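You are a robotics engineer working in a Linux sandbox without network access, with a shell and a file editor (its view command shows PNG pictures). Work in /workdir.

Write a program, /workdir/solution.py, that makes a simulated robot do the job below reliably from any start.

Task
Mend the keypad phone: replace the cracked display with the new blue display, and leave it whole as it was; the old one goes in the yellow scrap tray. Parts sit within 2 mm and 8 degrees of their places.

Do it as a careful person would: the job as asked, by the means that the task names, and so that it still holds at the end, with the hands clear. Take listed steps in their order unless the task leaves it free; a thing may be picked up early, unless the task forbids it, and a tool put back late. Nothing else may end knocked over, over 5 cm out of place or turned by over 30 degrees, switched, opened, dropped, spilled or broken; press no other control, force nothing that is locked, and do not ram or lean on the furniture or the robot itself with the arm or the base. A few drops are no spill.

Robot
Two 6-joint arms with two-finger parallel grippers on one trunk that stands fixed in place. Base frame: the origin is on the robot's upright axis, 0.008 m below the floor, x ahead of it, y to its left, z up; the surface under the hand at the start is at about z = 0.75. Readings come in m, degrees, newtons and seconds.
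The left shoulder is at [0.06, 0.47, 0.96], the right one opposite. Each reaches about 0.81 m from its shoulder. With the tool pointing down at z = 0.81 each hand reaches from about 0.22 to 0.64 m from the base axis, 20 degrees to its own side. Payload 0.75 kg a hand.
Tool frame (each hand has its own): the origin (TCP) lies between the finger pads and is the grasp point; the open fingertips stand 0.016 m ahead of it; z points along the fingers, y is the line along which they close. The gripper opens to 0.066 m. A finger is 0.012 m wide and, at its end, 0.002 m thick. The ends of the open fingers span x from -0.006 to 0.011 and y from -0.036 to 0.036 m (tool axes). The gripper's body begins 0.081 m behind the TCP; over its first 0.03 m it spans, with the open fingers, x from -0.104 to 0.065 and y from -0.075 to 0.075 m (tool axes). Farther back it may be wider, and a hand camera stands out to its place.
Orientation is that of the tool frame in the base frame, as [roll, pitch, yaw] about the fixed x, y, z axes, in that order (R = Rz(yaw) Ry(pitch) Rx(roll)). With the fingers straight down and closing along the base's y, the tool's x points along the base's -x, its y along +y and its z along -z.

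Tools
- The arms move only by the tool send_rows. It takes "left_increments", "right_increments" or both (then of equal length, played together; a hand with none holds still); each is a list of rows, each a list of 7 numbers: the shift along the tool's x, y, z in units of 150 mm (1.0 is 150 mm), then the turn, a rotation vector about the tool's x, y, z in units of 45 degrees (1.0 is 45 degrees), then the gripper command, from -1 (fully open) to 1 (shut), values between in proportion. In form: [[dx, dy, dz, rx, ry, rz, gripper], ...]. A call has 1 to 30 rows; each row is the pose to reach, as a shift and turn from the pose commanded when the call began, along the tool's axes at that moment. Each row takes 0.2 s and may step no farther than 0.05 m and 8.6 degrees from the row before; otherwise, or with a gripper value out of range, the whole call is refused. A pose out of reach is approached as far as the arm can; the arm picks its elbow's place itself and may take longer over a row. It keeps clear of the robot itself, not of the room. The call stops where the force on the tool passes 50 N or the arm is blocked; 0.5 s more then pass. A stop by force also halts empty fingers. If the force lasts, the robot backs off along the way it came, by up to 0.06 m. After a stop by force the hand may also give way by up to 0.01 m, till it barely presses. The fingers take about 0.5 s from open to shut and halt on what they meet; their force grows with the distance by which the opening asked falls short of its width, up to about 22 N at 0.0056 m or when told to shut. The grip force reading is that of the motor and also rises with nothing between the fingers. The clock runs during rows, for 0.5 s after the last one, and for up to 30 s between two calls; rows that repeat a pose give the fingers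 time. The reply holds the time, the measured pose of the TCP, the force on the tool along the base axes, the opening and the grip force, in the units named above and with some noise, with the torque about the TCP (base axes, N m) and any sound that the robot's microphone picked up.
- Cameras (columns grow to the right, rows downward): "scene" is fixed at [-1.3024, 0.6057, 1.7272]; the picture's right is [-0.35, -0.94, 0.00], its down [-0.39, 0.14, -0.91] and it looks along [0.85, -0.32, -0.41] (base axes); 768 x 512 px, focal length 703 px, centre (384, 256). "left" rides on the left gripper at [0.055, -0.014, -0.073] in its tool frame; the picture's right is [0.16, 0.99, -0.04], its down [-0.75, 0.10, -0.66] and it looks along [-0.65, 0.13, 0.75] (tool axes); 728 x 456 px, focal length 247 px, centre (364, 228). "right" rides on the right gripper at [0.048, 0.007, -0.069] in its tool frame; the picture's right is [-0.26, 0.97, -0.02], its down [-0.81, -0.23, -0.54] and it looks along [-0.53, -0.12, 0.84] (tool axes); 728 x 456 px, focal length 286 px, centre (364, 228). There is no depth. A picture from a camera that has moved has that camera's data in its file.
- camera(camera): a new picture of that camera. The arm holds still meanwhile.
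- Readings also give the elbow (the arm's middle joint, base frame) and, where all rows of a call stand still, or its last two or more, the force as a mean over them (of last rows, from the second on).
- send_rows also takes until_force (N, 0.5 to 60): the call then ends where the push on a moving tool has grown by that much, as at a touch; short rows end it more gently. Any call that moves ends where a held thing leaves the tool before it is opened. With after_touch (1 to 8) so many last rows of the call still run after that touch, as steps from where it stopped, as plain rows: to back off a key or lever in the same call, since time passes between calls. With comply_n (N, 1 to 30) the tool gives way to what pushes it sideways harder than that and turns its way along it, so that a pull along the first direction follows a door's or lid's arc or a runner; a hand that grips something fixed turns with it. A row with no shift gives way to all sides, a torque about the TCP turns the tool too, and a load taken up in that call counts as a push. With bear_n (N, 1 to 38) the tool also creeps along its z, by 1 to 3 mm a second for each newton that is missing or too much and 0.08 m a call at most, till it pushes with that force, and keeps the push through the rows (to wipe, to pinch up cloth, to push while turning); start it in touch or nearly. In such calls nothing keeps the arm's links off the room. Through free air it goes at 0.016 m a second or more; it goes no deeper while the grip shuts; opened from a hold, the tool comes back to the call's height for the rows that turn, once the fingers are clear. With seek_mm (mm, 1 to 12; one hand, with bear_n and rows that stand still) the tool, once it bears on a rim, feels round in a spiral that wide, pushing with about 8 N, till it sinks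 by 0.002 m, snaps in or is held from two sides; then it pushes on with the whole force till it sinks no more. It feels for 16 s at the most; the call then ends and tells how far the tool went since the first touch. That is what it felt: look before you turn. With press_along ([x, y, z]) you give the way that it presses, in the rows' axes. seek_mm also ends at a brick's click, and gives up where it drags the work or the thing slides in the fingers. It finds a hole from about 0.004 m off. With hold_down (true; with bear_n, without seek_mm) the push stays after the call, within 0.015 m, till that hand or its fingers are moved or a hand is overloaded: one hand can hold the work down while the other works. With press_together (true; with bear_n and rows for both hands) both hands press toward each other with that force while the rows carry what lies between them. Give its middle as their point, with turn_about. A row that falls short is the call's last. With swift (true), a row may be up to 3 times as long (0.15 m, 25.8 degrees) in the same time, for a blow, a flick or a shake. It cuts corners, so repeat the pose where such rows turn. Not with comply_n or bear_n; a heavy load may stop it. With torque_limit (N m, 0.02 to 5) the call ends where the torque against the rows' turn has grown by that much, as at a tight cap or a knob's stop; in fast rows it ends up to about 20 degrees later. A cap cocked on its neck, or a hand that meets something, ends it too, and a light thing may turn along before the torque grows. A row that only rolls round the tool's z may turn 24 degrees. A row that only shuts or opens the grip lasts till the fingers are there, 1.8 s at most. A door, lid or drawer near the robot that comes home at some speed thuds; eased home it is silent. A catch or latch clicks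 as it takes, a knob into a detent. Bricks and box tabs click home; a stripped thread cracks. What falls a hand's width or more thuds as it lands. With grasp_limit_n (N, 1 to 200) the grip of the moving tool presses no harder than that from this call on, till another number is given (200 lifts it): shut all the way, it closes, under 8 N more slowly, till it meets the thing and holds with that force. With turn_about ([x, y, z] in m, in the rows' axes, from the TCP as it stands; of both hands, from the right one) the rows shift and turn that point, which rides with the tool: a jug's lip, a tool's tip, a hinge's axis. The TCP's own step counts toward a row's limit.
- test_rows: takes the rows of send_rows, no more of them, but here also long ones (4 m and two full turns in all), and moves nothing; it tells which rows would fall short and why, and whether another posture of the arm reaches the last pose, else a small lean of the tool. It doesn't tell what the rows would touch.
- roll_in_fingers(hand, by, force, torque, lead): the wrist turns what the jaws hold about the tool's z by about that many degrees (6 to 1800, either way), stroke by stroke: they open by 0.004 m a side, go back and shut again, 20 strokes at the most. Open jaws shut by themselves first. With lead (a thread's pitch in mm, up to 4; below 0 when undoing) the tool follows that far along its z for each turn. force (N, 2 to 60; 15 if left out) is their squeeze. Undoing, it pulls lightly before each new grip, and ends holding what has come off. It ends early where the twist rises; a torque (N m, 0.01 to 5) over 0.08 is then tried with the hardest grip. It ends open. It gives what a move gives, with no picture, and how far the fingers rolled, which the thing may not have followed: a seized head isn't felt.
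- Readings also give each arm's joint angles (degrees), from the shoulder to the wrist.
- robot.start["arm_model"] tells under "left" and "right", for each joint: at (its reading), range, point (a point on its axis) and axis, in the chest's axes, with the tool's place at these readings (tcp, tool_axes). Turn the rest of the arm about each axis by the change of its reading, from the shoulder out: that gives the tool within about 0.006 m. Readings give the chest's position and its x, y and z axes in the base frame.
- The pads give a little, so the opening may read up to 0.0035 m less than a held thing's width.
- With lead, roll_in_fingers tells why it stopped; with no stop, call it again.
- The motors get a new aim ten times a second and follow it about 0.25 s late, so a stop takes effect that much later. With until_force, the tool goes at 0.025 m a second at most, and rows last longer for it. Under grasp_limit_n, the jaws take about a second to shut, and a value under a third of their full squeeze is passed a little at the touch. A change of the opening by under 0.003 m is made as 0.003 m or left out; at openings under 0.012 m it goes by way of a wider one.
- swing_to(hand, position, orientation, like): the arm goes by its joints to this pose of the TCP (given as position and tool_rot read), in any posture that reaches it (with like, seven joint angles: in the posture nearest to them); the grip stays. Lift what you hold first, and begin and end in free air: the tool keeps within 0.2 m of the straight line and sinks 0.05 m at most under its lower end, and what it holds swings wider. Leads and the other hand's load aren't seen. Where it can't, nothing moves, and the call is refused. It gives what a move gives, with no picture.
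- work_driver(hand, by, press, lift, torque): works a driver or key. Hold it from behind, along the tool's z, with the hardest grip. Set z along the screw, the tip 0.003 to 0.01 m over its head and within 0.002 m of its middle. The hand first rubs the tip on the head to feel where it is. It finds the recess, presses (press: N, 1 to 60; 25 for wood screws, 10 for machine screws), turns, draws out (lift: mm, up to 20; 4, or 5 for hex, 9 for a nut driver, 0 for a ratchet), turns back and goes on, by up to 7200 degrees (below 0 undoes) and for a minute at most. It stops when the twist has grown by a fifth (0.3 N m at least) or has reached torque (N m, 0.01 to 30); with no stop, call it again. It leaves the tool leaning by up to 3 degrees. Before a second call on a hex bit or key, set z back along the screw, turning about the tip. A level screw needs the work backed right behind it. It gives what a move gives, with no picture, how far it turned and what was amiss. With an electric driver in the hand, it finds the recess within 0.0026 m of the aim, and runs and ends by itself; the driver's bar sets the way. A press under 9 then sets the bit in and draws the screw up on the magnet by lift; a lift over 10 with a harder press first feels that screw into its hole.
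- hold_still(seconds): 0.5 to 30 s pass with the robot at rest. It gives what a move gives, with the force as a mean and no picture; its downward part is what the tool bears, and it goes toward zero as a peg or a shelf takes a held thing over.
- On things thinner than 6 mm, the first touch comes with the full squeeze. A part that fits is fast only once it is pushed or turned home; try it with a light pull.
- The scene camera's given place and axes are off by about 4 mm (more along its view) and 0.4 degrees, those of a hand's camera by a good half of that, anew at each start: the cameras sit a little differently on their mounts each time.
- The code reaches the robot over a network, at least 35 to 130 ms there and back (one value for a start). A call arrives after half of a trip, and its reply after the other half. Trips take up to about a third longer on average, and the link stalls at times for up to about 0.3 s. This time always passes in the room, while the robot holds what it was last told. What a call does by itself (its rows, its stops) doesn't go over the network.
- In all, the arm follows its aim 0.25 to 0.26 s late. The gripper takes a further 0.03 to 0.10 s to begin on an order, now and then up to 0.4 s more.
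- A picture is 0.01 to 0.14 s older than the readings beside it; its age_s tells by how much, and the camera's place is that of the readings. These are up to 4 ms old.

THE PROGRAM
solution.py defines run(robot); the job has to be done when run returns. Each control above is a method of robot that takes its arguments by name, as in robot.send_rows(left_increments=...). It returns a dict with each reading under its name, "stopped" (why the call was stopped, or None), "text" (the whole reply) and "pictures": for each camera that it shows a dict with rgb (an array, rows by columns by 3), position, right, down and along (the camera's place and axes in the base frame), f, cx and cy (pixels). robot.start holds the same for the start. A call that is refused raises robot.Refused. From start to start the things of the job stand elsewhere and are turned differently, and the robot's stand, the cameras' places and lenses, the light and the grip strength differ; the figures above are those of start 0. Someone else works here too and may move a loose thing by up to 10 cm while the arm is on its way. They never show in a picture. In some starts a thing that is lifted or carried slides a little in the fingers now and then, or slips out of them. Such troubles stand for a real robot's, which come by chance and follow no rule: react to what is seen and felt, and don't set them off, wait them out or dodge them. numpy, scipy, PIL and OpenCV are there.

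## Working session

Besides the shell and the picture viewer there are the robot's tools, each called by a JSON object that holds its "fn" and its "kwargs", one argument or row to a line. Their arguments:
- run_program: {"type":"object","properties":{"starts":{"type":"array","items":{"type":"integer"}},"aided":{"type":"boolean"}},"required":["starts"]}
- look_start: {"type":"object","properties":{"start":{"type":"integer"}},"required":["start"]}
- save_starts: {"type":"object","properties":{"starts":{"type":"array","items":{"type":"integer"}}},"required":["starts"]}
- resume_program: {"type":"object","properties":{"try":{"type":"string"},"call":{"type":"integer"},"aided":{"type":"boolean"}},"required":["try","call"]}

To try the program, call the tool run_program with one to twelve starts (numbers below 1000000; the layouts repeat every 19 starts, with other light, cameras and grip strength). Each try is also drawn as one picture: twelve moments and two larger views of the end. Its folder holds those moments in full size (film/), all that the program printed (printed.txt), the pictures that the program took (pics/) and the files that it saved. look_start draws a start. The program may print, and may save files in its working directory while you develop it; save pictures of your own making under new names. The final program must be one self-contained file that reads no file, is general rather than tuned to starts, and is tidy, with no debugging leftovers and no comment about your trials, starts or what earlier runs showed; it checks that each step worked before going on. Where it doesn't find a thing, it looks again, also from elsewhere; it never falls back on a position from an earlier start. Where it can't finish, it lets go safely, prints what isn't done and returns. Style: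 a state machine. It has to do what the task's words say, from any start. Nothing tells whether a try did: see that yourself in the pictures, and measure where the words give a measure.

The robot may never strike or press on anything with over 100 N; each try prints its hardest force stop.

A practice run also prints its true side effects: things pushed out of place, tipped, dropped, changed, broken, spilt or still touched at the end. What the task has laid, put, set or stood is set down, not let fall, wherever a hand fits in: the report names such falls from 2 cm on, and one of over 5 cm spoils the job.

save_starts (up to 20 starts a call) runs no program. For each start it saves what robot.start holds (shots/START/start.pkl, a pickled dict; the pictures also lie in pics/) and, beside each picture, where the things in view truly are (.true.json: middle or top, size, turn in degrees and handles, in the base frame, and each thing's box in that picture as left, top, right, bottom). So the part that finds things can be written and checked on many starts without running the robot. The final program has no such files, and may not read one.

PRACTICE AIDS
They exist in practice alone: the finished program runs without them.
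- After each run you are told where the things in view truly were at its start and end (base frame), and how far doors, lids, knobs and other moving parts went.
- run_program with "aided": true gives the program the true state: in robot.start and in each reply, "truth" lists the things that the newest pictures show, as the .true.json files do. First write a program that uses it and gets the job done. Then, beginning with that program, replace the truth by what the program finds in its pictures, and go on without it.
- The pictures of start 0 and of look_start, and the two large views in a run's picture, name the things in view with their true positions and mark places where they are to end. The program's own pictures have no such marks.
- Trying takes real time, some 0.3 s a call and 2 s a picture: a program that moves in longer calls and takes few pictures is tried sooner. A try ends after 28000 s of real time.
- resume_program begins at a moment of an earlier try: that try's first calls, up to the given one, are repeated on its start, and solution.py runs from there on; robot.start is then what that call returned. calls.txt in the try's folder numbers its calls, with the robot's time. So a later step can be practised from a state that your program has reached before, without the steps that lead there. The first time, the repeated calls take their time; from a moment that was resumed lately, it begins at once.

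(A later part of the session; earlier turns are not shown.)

```bash
cd /workdir && ls src dev && wc -l src/*.py
```

```text
dev:
_e.py
base0.py
build.sh
cal0.py
cl.sh
crop.py
ctl0.py
e1.py
e2.py
ed.py
endv.py
env.py
ev.sh
fv.py
hack0.py
hook.py
judge.py
kin0.py
lib.py
mont.py
peek.py
pv.py
refine.py
replay.py
resume.py
show.sh
sum.py
t1.py
t10.py
t11.py
t12.py
t13.py
t14.py
t15.py
t16.py
t17.py
t18.py
t19.py
t2.py
t20.py
t21.py
t22.py
t23.py
t24.py
t25.py
t26.py
t27.py
t28.py
t29.py
t3.py
t30.py
t31.py
t32.py
t33.py
t34.py
t34b.py
t35.py
t36.py
t37.py
t38.py
t39.py
t4.py
t40.py
t41.py
t42.py
t43.py
t44.py
t45.py
t46.py
t47.py
t48.py
t49.py
t5.py
t50.py
t51.py
t52.py
t53.py
t54.py
t55.py
t56.py
t57.py
t58.py
t59.py
t6.py
t60.py
t61.py
t62.py
t63.py
t64.py
t65.py
t66.py
t67.py
t68.py
t69.py
t7.py
t70.py
t71.py
t72.py
t73.py
t74.py
t75.py
t76.py
t77.py
t78.py
t79.py
t8.py
t80.py
t81.py
t82.py
t9.py
x0.py
x1.py
x10.py
x2.py
x3.py
x4.py
x5.py
x6.py
x7.py
x8.py
x9.py
xr.py
xs.py

src:
a_geom.py
b_shapes.py
c_things.py
d_view.py
e_arm.py
f_table.py
g_job.py
  123 src/a_geom.py
   77 src/b_shapes.py
  149 src/c_things.py
  195 src/d_view.py
  355 src/e_arm.py
   83 src/f_table.py
  698 src/g_job.py
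 1680 total
```

```bash
cd /workdir && sed -n 1,360p src/g_job.py
```

```text
# ---------------------------------------------------------------- the job

# Views of the closed phone for calibration: distance, yaw, lean and roll.
FAR_VIEWS = [(0.14, 0, 0, 0), (0.12, 40, 5, 0), (0.12, -40, 5, 0)]
NEAR_VIEWS = [(0.06, -60, 0, 0), (0.06, 0, 0, 14), (0.07, 0, 20, 0), (0.06, 0, 0, -14), (0.06, 60, 0, 0)]
# Rows of views over the table: how far ahead, how far aside the first one, and how high.
OUTLOOKS = [(0.29, 0.02, 0.22), (0.26, 0.03, 0.25), (0.33, 0.06, 0.17)]
CARRY_HEIGHT = 44 * MM
ENGAGED = 2.8 * MM      # a part this near to its seat is past the rim
TOUCH, TUG, HOLD, PUSH, PULL, PRESS = 5, 14, 20, 27, 28, 38      # newtons
MOST_SETBACKS, MOST_STEPS = 12, 400


class Place(enum.Enum):
    TABLE = "on the table"
    TRAY = "in the scrap tray"
    PHONE = "in the phone"


State = enum.Enum("State", "FIND_PHONE CALIBRATE SURVEY PLAN REACH BRACE GRIP PULL LIFT PARK SCRAP INSERT "
                           "PRESS CHECK NEXT RECOVER LOOK_DOWN SEARCH EXAMINE TURN GIVE_UP FINISH END")


class Job:
    """The state machine: each state is the method of its name, and gives the next state."""

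    def __init__(self, robot):
        self.robot, self.sounds = robot, []
        left, right = self.arms = [Arm(robot, name, self.sounds) for name in ("left", "right")]
        left.other, right.other = right, left
        self.high = min(arm.hand[2, 3] for arm in self.arms)
        self.set_scale(np.array([0.97, 0.97, 0.88]))
        self.main = self.helper = self.arm = self.phone = self.table = self.tray = self.board = None
        self.grasp = self.pinch = self.then = None
        self.way_back, self.bad_pinches, self.failed_steps = [], [], []
        self.pulling, self.heard_before, self.searches = False, 0, 0

    def set_scale(self, scale):
        self.scale = scale
        self.cover, self.keypad, self.clamp, self.old, self.new, self.receiver = self.parts = make_parts(scale)
        self.closed = (HOLDER + CLOSED_CASE).scaled(scale) + self.keypad.seated
        self.todo = [(self.cover, Place.TABLE), (self.keypad, Place.TABLE), (self.clamp, Place.TABLE),
                     (self.old, Place.TRAY), (self.new, Place.PHONE), (self.clamp, Place.PHONE),
                     (self.receiver, Place.PHONE), (self.keypad, Place.PHONE), (self.cover, Place.PHONE)]

    @property
    def part(self):
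        return self.todo[0][0]

    @property
    def place(self):
        return self.todo[0][1]

    @property
    def setbacks(self):
        return self.failed_steps.count(self.steps_left()[:1])

    def steps_left(self):
        return [f"{part.name} {place.value}" for part, place in self.todo]

    def note_setback(self, trouble):
        print(f"Setback: {trouble}")
        self.failed_steps.append(self.steps_left()[:1])

    def run(self):
        state = State.FIND_PHONE
        state = vars(self).pop('resumed', state)  #DEV
        for step in itertools.count():
            if state is State.END:
                return
            if step == MOST_STEPS:
                state = State.GIVE_UP
            dbg_state(self, state)  #DEV
            try:
                state = getattr(self, state.name.lower())()
            except (Setback, self.robot.Refused) as trouble:
                self.note_setback(trouble)
                state = self.after_setback(state, trouble)

    def after_setback(self, state, trouble):
        if state in (State.GIVE_UP, State.FINISH):
            return State.FINISH if state is State.GIVE_UP else State.END
        if self.setbacks > MOST_SETBACKS:
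            return State.GIVE_UP
        if self.board is None:
            return State.FIND_PHONE if self.table is None else State.SURVEY
        return State.LOOK_DOWN if isinstance(trouble, Lost) else State.RECOVER

    # Getting about

    def withdraw(self, arm):
        aside = shift(0.30, 0.75 * arm.shoulder[1], self.high) @ DOWN
        if norm(gap(arm.hand, aside)[:3]) > 0.03:
            arm.go(shift(z=np.clip(self.high - 0.2 - arm.hand[2, 3], 0.03, 0.08)) @ arm.hand)
            arm.go(aside, pace=0.04)

    def nearer_arm(self, point):
        return min(self.arms, key=lambda arm: norm(arm.shoulder - point))

    def use(self, arm):
        self.arm = arm
        self.withdraw(arm.other)

    def travel(self, goal, above=20 * MM):
        """Go low over the things to a point above the goal."""
        arm, level = self.arm, self.table.height + CARRY_HEIGHT
        if arm.hand[2, 3] < level - 3 * MM:
            arm.go(shift(z=level - arm.hand[2, 3]) @ arm.hand, pace=0.008)
        arm.go(shift(z=max(level - goal[2, 3], above)) @ goal, pace=0.02)
        arm.aim_at(goal)

    # Finding things

    def sight_phone(self, view, heights, near, radius):
        return view.search(self.closed, (RED, origin_of(self.cover.seat), 20 * MM), heights, near, radius, ROUGH)

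    def first_views(self):
        for arm in self.arms:
            yield arm.look()
        for x, y in ((0.24, 0.05), (0.24, 0.16), (0.34, 0.05)):
            for arm in self.arms:
                self.use(arm)
                arm.go(shift(x, np.sign(arm.shoulder[1]) * y, self.high) @ DOWN)
                yield arm.look()

    def find_phone(self):
        for view in self.first_views():
            sighting = self.sight_phone(view, self.high - np.arange(0.14, 0.40, 0.02), np.array([0.4, 0]), 0.35)
            if sighting:
                self.phone = levelled(sighting.frame)
                self.main = self.nearer_arm(origin_of(self.phone))
                self.helper = self.main.other
                return State.CALIBRATE
        raise Setback("the phone is not to be seen")

    def study_phone(self, arm):
        """Calibrate an arm on the closed phone, whose size is measured on the way. Gives the phone's pose."""
        self.use(arm)
        phone, views, frames = self.phone, [], []
        heading = np.arctan2(*(origin_of(phone) - arm.shoulder)[1::-1])
        for plan in (FAR_VIEWS, NEAR_VIEWS):
            for distance, yaw, lean, roll in plan:
                arm.go(arm.vantage(origin_of(phone), distance, heading / 3 + yaw * DEG, lean * DEG, roll * DEG))
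                view = arm.look()
                sighting = view.fit(self.closed, phone, ROUGH) or self.sight_phone(
                    view, phone[2, 3] + np.arange(-0.04, 0.06, 0.012), origin_of(phone), 0.1)
                if sighting:
                    views.append(view)
                    frames.append(sighting.frame)
                    phone = levelled(sighting.frame)
            if len(views) < len(plan) - 1:
                raise Setback(f"the {arm.name} camera lost sight of the phone")
            for _ in range(2):
                phone, growth = arm.calibrate(views, frames, self.closed)
                self.set_scale(self.scale * growth)
                frames = [view.fit(self.closed, phone, CLOSE).frame for view in views]
        print('   ', arm.name, 'res %.2f' % arm.residual, len(views), 'scale', self.scale * 100, 'phone', origin_of(phone) / MM)  #DEV
        return phone

    def calibrate(self):
        self.phone = seen_by_helper = self.study_phone(self.helper)
        self.phone = self.study_phone(self.main)
        self.helper.base = self.phone @ inv(seen_by_helper)
        self.table = Table(self.phone[2, 3] + TABLE_LEVEL * self.scale[2])
        for part in self.parts:
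            part.frame = self.phone @ part.seat
        return State.SURVEY

    def mistaken(self, view, part, sighting):
        """Whether something else has been taken for a display: the new one's glass is plain and blue."""
        streaks, blue = view.glass(sighting.frame)
        if part in (self.old, self.new): print('      glass %.2f %.2f match %.2f' % (streaks, blue, sighting.matched), part.name)  #DEV
        return part is (self.old if streaks < 0.13 and blue > 0.1 else self.new)

    def spot(self, view, part, near, radius):
        """Look for a part that lies or leans on something low. After a doubtful find, look beside it."""
        heights, found = self.table.height + part.size[2] + np.array([0, 10, 20, 30]) * MM, []
        for _ in range(4):
            sighting = view.search(part.shape, part.key, heights, near, radius, LYING)
            if sighting is None or sighting.matched < 0.33:
                break
            if sighting.matched < 0.72:
                leaning = (view.fit(part.shape, sighting.frame @ lean, LOOSE) for lean in LEANINGS)
                sighting = next((fit for fit in leaning if fit.matched > 0.82), sighting)
            if sighting and not self.mistaken(view, part, sighting):
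                found.append(sighting)
                if sighting.matched > 0.75:
                    break
            view.mask(part.corners(sighting.frame))
        view.refresh()
        return max(found, key=lambda sighting: sighting.matched, default=None)

    def overviews(self, arm, x, first, height):
        self.use(arm)
        arm.open_wide()
        for y in first + np.array([0, 0.16, 0.32]):
            arm.go(shift(x, np.sign(arm.shoulder[1]) * y, self.table.height + height) @ spin(y=10 * DEG) @ DOWN)
            yield arm.look()

    def look_for(self, part):
        """Map the table anew, each time from other places, and find the part and the tray on it."""
        outlook, self.searches = OUTLOOKS[self.searches % len(OUTLOOKS)], self.searches + 1
        arms = sorted(self.arms, key=lambda arm: arm is not self.arm)
        views = [view for arm in arms for view in self.overviews(arm, *outlook)]
        self.table.forget()
        for view in views:
            self.table.note_bare(view)
            self.table.note_yellow(view)
        tray = self.table.tray()
        if tray is not None:
            self.tray = tray
        elif self.tray is None or self.place is Place.TRAY:
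            raise Setback("the scrap tray is not to be seen")
        dbg_map(self)  #DEV
        found = filter(None, (self.spot(view, part, origin_of(view.hand), 0.32) for view in views))
        sighting = max(found, key=lambda sighting: sighting.matched * sighting.in_view, default=None)
        if not sighting:
            raise Setback(f"the {part.name} is not to be seen")
        part.frame = levelled(sighting.frame)

    def survey(self):
        self.look_for(self.new)
        self.board = self.new.frame
        return State.PLAN

    def search(self):
        self.look_for(self.part)
        return State.PLAN

    def views_round(self, point, distance, yaws):
        arm = self.nearer_arm(point)
        self.use(arm)
        for yaw in yaws:
            hand = arm.vantage(point, distance, yaw * DEG)
            lowest = self.table.height + CARRY_HEIGHT + FULL_OPENING / 2 * np.sin(tilt_of(hand))
            arm.go(shift(z=max(lowest - hand[2, 3], 0)) @ hand)
            arm.open_wide()
            yield arm.look()

    def look_down(self):
        """Look closely round the place where the part was last known."""
        part = self.part
        if part is self.receiver:
            return State.EXAMINE
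        point = np.append(part.frame[:2, 3], self.table.height + 20 * MM)
        for view in self.views_round(point, 0.09, (0, 40, -40)):
            sighting = self.spot(view, part, point, 0.13)
            sighting = sighting and view.fit(part.shape, sighting.frame, LOOSE)
            if sighting: dbg_fit('down', part.frame, sighting)  #DEV
            if sighting and sighting.matched > 0.75 and sighting.in_view > 0.6:
                part.frame = sighting.frame
                return State.PLAN
        return State.SEARCH

    def examine(self):
        """Find the stray receiver. It is so small that it takes views from several sides."""
        part, reach = self.part, 0.12 + 0.007 * self.setbacks
        near = self.phone @ part.seat if self.setbacks % 3 == 2 else part.frame
        point = np.append(near[:2, 3], self.table.height + part.size[2])
        grid = np.mgrid[-reach:reach:2 * MM, -reach:reach:2 * MM, :26 * MM:4 * MM].reshape(3, -1).T
        views = list(self.views_round(point, 0.6 * reach, (-50, 0, 50)))
        found = []
        for guess in itertools.islice(part.candidates(point + grid, views), 5):
            close = list(self.views_round(origin_of(guess), 0.035, (45, -45)))
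            frame = part.locate(guess, close)
            found.append((0.7 * part.certainty(frame, close) + 0.3 * part.likeness(guess, views), frame, close))
            for view in close: dbg_fit('examine', frame, view.fit(part.shape, frame, np.array(LEVEL) / 100))  #DEV
            print('    close %.2f' % found[-1][0], 'above table %.1f' % ((frame[2, 3] - point[2]) / MM))  #DEV
            if found[-1][0] > 0.75:
                break
        certainty, frame, close = max(found, key=lambda find: find[0])
        if certainty < 0.55 - 0.025 * self.setbacks:
            raise Lost(f"the {part.name} is not to be seen")
        on_table = frame[2, 3] < point[2] + 3.5 * MM
        if on_table:
            frame[2, 3] = point[2]
        part.find_mesh(frame, close, on_table)
        return State.NEXT if self.in_place(close[0]) else State.PLAN

    def sight_part(self, view):
        """Find the part where it lies under the hand. Tells whether it is about where it was thought to be."""
        part = self.part
        sighting = view.fit(part.shape, part.frame, part.spread)
        if part is not self.receiver and not (sighting and sighting.matched > 0.7):
            sighting = self.spot(view, part, origin_of(part.frame), 0.14) or sighting
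            sighting = view.fit(part.shape, sighting.frame, part.spread)
        dbg_fit('take', part.frame, sighting)  #DEV
        needed = part.least_match if norm(gap(part.frame, sighting.frame)[:3]) < 3 * MM else 0.68
        if sighting.in_view < 0.4 or sighting.matched < needed:
            raise Lost(f"the {part.name} is not where it was")
        frame = sighting.frame if tilt_of(sighting.frame) > 4 * DEG else levelled(sighting.frame)
        moved, part.frame = gap(part.frame, frame), frame
        return norm(moved[:3]) < 15 * MM and norm(moved[3:]) < 10 * DEG

    def sight_held(self):
        """Measure how the part sits in the fingers. Gives the view."""
        self.expect_held()
        part, view = self.part, self.arm.look()
        guesses = (view.hand @ shift(x * MM) @ spin(y=turn * part.spread[2]) @ inv(self.grasp)
                   for turn in (0, 2, -2) for x in (0, 5, -5))
        expected = view.hand @ inv(self.grasp)
        held = max((view.fit(part.shape, guess, part.spread) for guess in guesses),
                   key=lambda sighting: sighting.matched - 0.5 * norm(gap(expected, sighting.frame)[3:]))
        dbg_fit('held', expected, held)  #DEV
        if held and part.upright:
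            self.grasp = inv(held.frame) @ view.hand
        part.frame = view.hand @ inv(self.grasp)
        return view

    def sight_body(self, view, guess):
        """The phone's body, by what shows of it beside the part."""
        beside = {self.cover: self.keypad.seated, self.keypad: self.clamp.seated}
        dbg_fit('body', guess, view.fit(beside.get(self.part, KEYPAD_POCKET.scaled(self.scale)), guess, CLOSE, (6, 4, 3, 2, 2)))  #DEV
        return view.fit(beside.get(self.part, KEYPAD_POCKET.scaled(self.scale)), guess, CLOSE, (6, 4, 3, 2, 2))

    def follow_body(self, view):
        """The body has some play in its holder: keep its place up to date while its empty pocket shows."""
        if self.part in (self.new, self.clamp):
            body = self.sight_body(view, self.phone)
            if body.in_view > 0.15 and body.matched > 0.7:
                self.phone = shift(z=self.phone[2, 3] - body.frame[2, 3]) @ levelled(body.frame)

    def off_seat(self, body):
        """The part's pose as seen from its seat in the body."""
        return inv(body @ self.part.seat) @ self.part.frame

    def at_seat(self):
        return norm(origin_of(self.off_seat(self.phone))) < 6 * MM

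    def seated(self):
        off, slack = self.off_seat(self.phone), 2.2 if self.part.clicks else 1 + min(self.setbacks / 6, 1.2)
        return norm(off[:2, 3]) < 1.7 * MM and off[2, 3] < 1.2 * MM * slack and tilt_of(off) < 1.4 * DEG * slack

    def yellow_round(self, view):
        """From -1 to 1: how much of what lies round the part is the tray's yellow."""
        seen, colours = view.colours(carried(self.part.frame, ROUND_DISPLAY))
        return np.mean(yellowness(*colours) * seen)

    def in_place(self, view):
        """Whether the part already lies where this step would put it."""
        if self.place is Place.TRAY:
            return self.yellow_round(view) > 0.5 and tilt_of(self.part.frame) < 4 * DEG
        fast = self.clicked() or not self.part.clicks
        return self.place is Place.PHONE and fast and self.part.upright and self.seated()

    # Choosing

    def tray_pose(self, arm, grasp):
        """The best pose for the cracked display in the tray, and its cost."""
        yaws = np.arange(0, 360, 15) * DEG
        frames = self.tray @ shift(z=self.old.size[2]) @ pose(rotation(yaws[:, None] * [0, 0, 1]))
        across = (inv(self.tray) @ frames @ grasp)[:, 1, 1] ** 2
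        costs = arm.strain(frames @ grasp) + 1.5 * across
        return frames[costs.argmin()], costs.min()

    def plan(self):
        """Choose arm and grasp; where none serves for the whole way, the part goes by way of the table."""
        if self.place is Place.TRAY and self.table.tray() is None:
            return State.SEARCH
        part, options = self.part, []
```

```bash
cd /workdir && sed -n 360,700p src/g_job.py
```

```text
        part, options = self.part, []
        arms, pinches = [self.main] if self.at_seat() else self.arms, part.pinches
        if self.at_seat() or not self.bad_pinches:
            pinches = pinches[::3] if part in (self.old, self.new) else pinches[:1]
        for arm, pinch, backward, lean in itertools.product(arms, pinches, (False, True), part.leans):
            grasp = part.grasp(lean * DEG, pinch, backward)
            cost = (arm.strain(part.frame @ grasp) + (lean / 10) ** 2 + max(pinch.cost, backward)
                    + 14 * self.bad_pinches.count(pinch))
            ways = {State.PARK: 12}
            if self.place is Place.TRAY:
                ways[State.SCRAP] = self.tray_pose(arm, grasp)[1]
            if part.to_turn and not pinch.yaw and lean == (TURN_LEAN if backward else -TURN_LEAN):
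                ways[State.TURN] = -20
            if self.place is Place.PHONE and arm is self.main and part.upright and not (pinch.cost or backward):
                ways[State.INSERT] = arm.strain(self.phone @ part.seat @ grasp)
            options += [(cost + more, arm, grasp, pinch, then) for then, more in ways.items()]
        cost, arm, self.grasp, self.pinch, self.then = min(options, key=lambda option: option[0])
        if np.isinf(cost):
            raise Setback(f"the {part.name} is out of reach")
        print('   ', arm.name, 'cost %.1f' % cost, 'yaw %.0f' % (yaw_of(self.grasp @ DOWN) / DEG), 'lean %.0f' % (180 - tilt_of(self.grasp) / DEG), self.then)  #DEV
        self.use(arm)
        return State.REACH

    def free_spot(self):
        """A pose for the part on the bare table, within reach of the arm that needs it next."""
        part, table = self.part, self.table
        taken = table.under(self.phone, HOLDER_SIZE * self.scale) | table.under(self.board, 2 * self.new.size)
        taken |= np.roll(~table.bare & (table.points[..., 0] > self.phone[0, 3] + 0.08), -9, axis=0)
        taken |= table.points[..., 0] > self.phone[0, 3] + 0.115
        for other in self.parts:
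            if other is not part:
                taken |= table.under(other.frame, other.size)
        taker, leans = self.main, [0, 12] if part.upright else [-TURN_LEAN]
        if self.place is Place.TRAY:
            taker = self.nearer_arm(origin_of(self.tray))
        for margin in (16 * MM, 6 * MM, 0):
            room = part.size + 14 * MM + margin + 24 * MM * np.abs(self.grasp[:3, 1])
            frames = table.spots(room, taken) @ shift(z=part.size[2])
            way = origin_of(frames) - origin_of(self.phone)
            costs = (self.arm.strain(frames @ self.grasp) + 8 * norm(way, axis=1)
                     + np.min([taker.strain(frames @ part.grasp(lean * DEG)) + lean / 10 for lean in leans], axis=0))
            if self.place is Place.TABLE:
                costs += 3 * np.isfinite(self.helper.strain(frames @ part.grasp(20 * DEG)))
            if np.isfinite(costs).any() and costs.min() < (np.inf if margin == 0 else 7):
                print('    spot', origin_of(frames[costs.argmin()]) / MM, 'yaw %.0f cost %.1f margin %.0f' % (yaw_of(frames[costs.argmin()]) / DEG, costs.min(), margin / MM))  #DEV
                return frames[costs.argmin()]
        raise Setback(f"there is no room for the {part.name} on the table")

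    # Taking a part

    def holding(self):
        return self.arm.grip > 0.99 and self.arm.opening > self.pinch.width / 5

    def expect_held(self):
        if not self.holding():
            raise Setback(f"the {self.part.name} slipped out of the fingers")

    def reach(self):
        """Bring the open fingers down on both sides of the part."""
        arm, part = self.arm, self.part
        self.travel(part.frame @ self.grasp, above=35 * MM)
        arm.set_fingers(self.pinch.width + 14 * MM)
        for clearance in (7 * MM, 3 * MM):
            view = arm.look()
            if not self.sight_part(view):
                return State.PLAN
            if self.in_place(view):
                return State.CHECK if part.clicks else State.NEXT
            arm.aim_at(part.frame @ self.grasp)
            if arm.off_line > 0.8 * MM or arm.height > part.depth + RUN_UP:
                arm.settle(part.depth + clearance, 0.8 * MM)
        if self.at_seat(): print('    was', fmt(gap(np.eye(4), self.off_seat(self.sight_body(LASTVIEW, self.phone).frame))))  #DEV
        if self.at_seat() and self.place is not Place.PHONE and not self.setbacks:
            part.seat[2, 3] += self.off_seat(self.phone)[2, 3]
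            self.new.seat = self.old.seat
        arm.set_fingers(self.pinch.width + (7 if self.bad_pinches else 10.5) * MM)
        arm.creep(0, TOUCH)
        if arm.height > 1.2 * MM:
            self.bad_pinches.append(self.pinch)
            raise Setback(f"the fingers don't get down beside the {part.name}")
        self.pulling = part.clicks and self.at_seat()
        return State.BRACE if self.pulling else State.GRIP

    def brace(self):
        """Hold the phone down at its lower end with the other hand, lest it comes out of its holder."""
        helper = self.helper
        spot = np.array([-46, 9 * np.sign(helper.shoulder[1]), 13.5 if self.part is self.cover else 4]) * MM
        point = origin_of(self.phone @ shift(*spot * self.scale))
        helper.set_fingers(8 * MM)
        way = helper.way_beside(point, self.table.height + 18 * MM)
        if way is None:
            return State.GRIP
        for hand in [shift(z=0.06) @ way[0], *way[:-1]]:
            helper.go(hand, pace=0.01 if self.way_back else 0.03)
            self.way_back.append(hand)
        helper.aim_at(way[-1])
        with contextlib.suppress(NoWay):
            helper.creep(-10 * MM, HOLD)
        print('    helper', fmt(gap(helper.goal, helper.hand)), helper.force)  #DEV
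        if abs(helper.height) > 7 * MM:
            raise Setback(f"the {helper.name} hand didn't come down on the phone")
        return State.GRIP

    def unbrace(self):
        helper = self.helper
        if self.way_back and helper.hand[2, 3] < self.way_back[-1][2, 3] - 8 * MM:
            with contextlib.suppress(NoWay):
                helper.aim_at(helper.hand)
                helper.ease()
                helper.creep(4 * MM, TOUCH)
        while self.way_back:
            with contextlib.suppress(NoWay):
                helper.go(self.way_back.pop(), pace=0.01)
        self.use(self.arm)

    def grip(self):
        arm, part = self.arm, self.part
        arm.set_fingers(0)
        print('    width %.1f for %.1f' % (arm.opening / MM, self.pinch.width / MM), fmt(gap(arm.goal, arm.hand)))  #DEV
        if abs(arm.opening - self.pinch.width) > 4 * MM or not self.holding():
            arm.set_fingers(self.pinch.width + 14 * MM)
            self.bad_pinches.append(self.pinch)
            raise Setback(f"the fingers didn't get hold of the {part.name}")
        self.grasp = inv(part.frame) @ arm.hand
        arm.aim_at(arm.hand)
        return State.PULL if self.pulling else State.LIFT

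    def pull(self):
        """Pull a part out of its catch. If the phone's body comes along, push it back into its holder."""
        arm, part = self.arm, self.part
        arm.creep(3 * MM, PULL)
        self.unbrace()
        if arm.height < part.depth + MM:
            arm.creep(part.depth + 1.5 * MM, PULL)
        view = self.sight_held()
        body = max((self.sight_body(view, guess) for guess in (self.phone, part.frame @ inv(part.seat))),
                   key=lambda sighting: sighting.matched)
        print('    apart', fmt(gap(np.eye(4), self.off_seat(body.frame))), 'height %.1f' % (arm.height / MM)); truths('body')  #DEV
        if arm.height < 3 * MM:
            raise Setback(f"the {part.name} doesn't come off")
        if body.matched < 0.5 or self.off_seat(body.frame)[2, 3] > arm.height / 3:
            self.pulling = False
            return State.LIFT
        self.note_setback(f"the phone's body came along with the {part.name}")
        self.heard_before = len(self.sounds)
        arm.creep(-3 * MM, PULL)
        self.release()
        return State.PLAN if self.clicked() else State.PRESS

    def lift(self):
        arm = self.arm
        if arm.height < self.part.size[2]:
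            arm.creep(self.part.size[2], TUG)
        self.expect_held()
        if arm.height < 3 * MM:
            self.release()
            raise Setback(f"the {self.part.name} is stuck")
        self.bad_pinches = []
        return self.then

    def turn(self):
        """Have the receiver set on its edge with the hand leaning the other way, so that it tips onto its next face."""
        self.grasp = shift(z=2 * MM) @ self.part.tipped(-2 * TURN_LEAN * DEG) @ self.grasp
        return State.PARK

    # Putting a part down

    def release(self):
        arm = self.arm
        self.part.frame = levelled(arm.hand @ inv(self.grasp))
        arm.ease()
        arm.set_fingers(arm.opening + 8 * MM)
        arm.steer(*[arm.on_line(arm.height + rise * MM, 1) for rise in (2, 6, 10, 14)])

    def set_down(self, frame):
        arm = self.arm
        arm.aim_at(frame @ self.grasp)
        arm.settle(8 * MM, 2.5 * MM)
        arm.creep(-9 * MM, TOUCH)
        self.expect_held()
        print('    touch', fmt(gap(arm.goal, arm.hand)), arm.force)  #DEV
        if not -7 * MM < arm.height < 4 * MM:
            self.table.bare &= ~self.table.under(frame, self.part.size)
            raise Setback(f"the {self.part.name} didn't come to rest where it should")
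        self.release()

    def park(self):
        frame = self.free_spot()
        self.travel(frame @ self.grasp)
        self.sight_held()
        self.set_down(frame)
        if not self.part.upright:
            return State.EXAMINE
        return State.NEXT if self.place is Place.TABLE else State.PLAN

    def scrap(self):
        arm, part = self.arm, self.part
        for _ in range(4):
            self.travel(self.tray_pose(arm, self.grasp)[0] @ self.grasp, above=40 * MM)
            view = self.sight_held()
            view.mask(part.corners(part.frame))
            self.table.note_yellow(view)
            tray = self.table.tray()
            if tray is None:
                return State.PARK
            moved, self.tray = norm(gap(self.tray, tray)[:3]), tray
            dbg_map(self)  #DEV
            frame, cost = self.tray_pose(arm, self.grasp)
            if np.isinf(cost):
                return State.PARK
            if moved < 12 * MM:
                break
        self.set_down(frame)
        view = arm.look()
        self.sight_part(view)
        print('    yellow %.2f' % self.yellow_round(view)); truths('cracked', 'scrap tray')  #DEV
        if self.yellow_round(view) < 0:
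            raise Setback(f"the {part.name} doesn't lie in the tray")
        return State.NEXT

    def insert(self):
        """Lower the part onto its seat, again and again until it sinks in."""
        arm, part = self.arm, self.part
        self.travel(self.phone @ part.seat @ self.grasp)
        self.heard_before = len(self.sounds)
        for attempt in range(9):
            if attempt % 3 == 0:
                arm.settle(part.size[2] + 6 * MM, 1.5 * MM)
                view = self.sight_held()
                view.mask(part.corners(part.frame))
                self.follow_body(view)
                goal = self.phone @ part.seat @ self.grasp
                if arm.spare_reach(goal) < 10 * MM or (part.seat @ self.grasp)[2, 3] < -0.3 * MM:
                    return State.PARK
                arm.aim_at(goal)
            arm.settle(part.rim + 2.5 * MM, 0.5 * MM, engaged=part.rim - 0.3 * MM)
            arm.creep(-2 * MM, TUG if part.clicks and attempt % 3 == 2 else TOUCH, ENGAGED)
            print('    peck', fmt(gap(arm.goal, arm.hand)), arm.force, self.sounds[self.heard_before:])  #DEV
            if not part.clicks or arm.height > ENGAGED:
                self.heard_before = len(self.sounds)        # any click was that of the body in its holder
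            if self.clicked() or arm.height < ((2 if part.clicks else 0.6) + attempt / 12) * MM:
                break
            if part.rests_on and attempt == 5:
                self.todo[:0] = [(part, Place.TABLE), (part.rests_on, Place.PHONE)]
                raise Setback(f"the {part.name} doesn't go down over the {part.rests_on.name}")
        if part.clicks and not self.clicked():
            arm.creep(-2 * MM, PUSH)
            print('    push', fmt(gap(arm.goal, arm.hand)), arm.force, self.sounds[self.heard_before:])  #DEV
        self.expect_held()
        self.release()
        return State.CHECK

    def clicked(self):
        return self.sounds[self.heard_before:][-1:] == ["snap"]

    def press(self):
        """Press the part home with the fingertips on its two side rails."""
        arm, part = self.arm, self.part
        hand = part.frame @ pose(self.grasp[:3, :3])
        arm.aim_at(hand)
        arm.set_fingers(part.size[1] - 7 * MM)
        arm.settle(4 * MM, 0.6 * MM)
        with contextlib.suppress(Setback):      # a stop by force only ends the push
            arm.creep(-4 * MM, PRESS)
        print('    press', fmt(gap(arm.goal, arm.hand)), arm.force, arm.opening, self.sounds[self.heard_before:])  #DEV
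        arm.ease()
        arm.go(shift(z=15 * MM) @ hand, pace=0.005)
        if not self.clicked():
            raise Setback(f"the {part.name} doesn't click home")
        return State.NEXT if self.place is Place.PHONE else State.PLAN

    def check(self):
        """See that the part sits in its seat, and that no catch has been left open."""
        arm, part = self.arm, self.part
        arm.open_wide()
        view = arm.look()
        self.follow_body(view)
        sighting = view.fit(part.mark, self.phone @ part.seat, part.spread)
        dbg_fit('check', self.phone @ part.seat, sighting); truths('body', part.name[-6:] if part is not self.new else 'new')  #DEV
        if not sighting or (part is self.receiver and sighting.matched < 0.6):
            raise Lost(f"the {part.name} is not in its seat")
        part.frame = sighting.frame
        if not (self.seated() or self.clicked()):
            raise Setback(f"the {part.name} sits askew")
        open_catches = sum(later.clicks for later, place in self.todo[1:] if place is Place.PHONE)
        if part.clicks and (not self.clicked() or self.sounds.count("pop") - self.sounds.count("snap") > open_catches):
            return State.PRESS
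        return State.NEXT

    def next(self):
        self.todo.pop(0)
        self.bad_pinches, self.searches = [], 0
        if not self.todo:
            return State.FINISH
        return State.CHECK if self.part is self.receiver else State.PLAN

    # When something has gone wrong, and the end

    def let_go(self):
        """Lower what the hand holds until it rests, and open the fingers."""
        self.arm.aim_at(self.arm.hand)
        self.arm.creep(self.table.height - self.arm.hand[2, 3], TOUCH)
        self.release()

    def recover(self):
        self.unbrace()
        if self.pulling and self.holding():
            self.let_go()
        self.pulling = False
        self.arm.go(shift(z=15 * MM) @ self.arm.hand, pace=0.005)
        if self.holding():
            return State.PARK
        if self.arm.grip > 0.99:
            self.part.frame = levelled(self.arm.hand @ inv(self.grasp))
            if self.part is self.clamp:
                self.receiver.frame = self.clamp.frame @ inv(self.clamp.seat) @ self.receiver.seat
            return State.LOOK_DOWN
        if self.part is self.receiver:
            if self.pinch in self.bad_pinches:
                self.receiver.tried.append(self.receiver.frame)
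            return State.EXAMINE
        return State.PLAN if self.setbacks % 2 or self.pinch in self.bad_pinches else State.SEARCH

    def give_up(self):
        print("Not done: " + "; ".join(self.steps_left()))
        if self.way_back:
            self.unbrace()
        if self.arm is not None and self.holding():
            self.let_go()
        return State.FINISH

    def finish(self):
        for arm in self.arms:
            self.withdraw(arm)
        return State.END


def run(robot):
    Job(robot).run()
```

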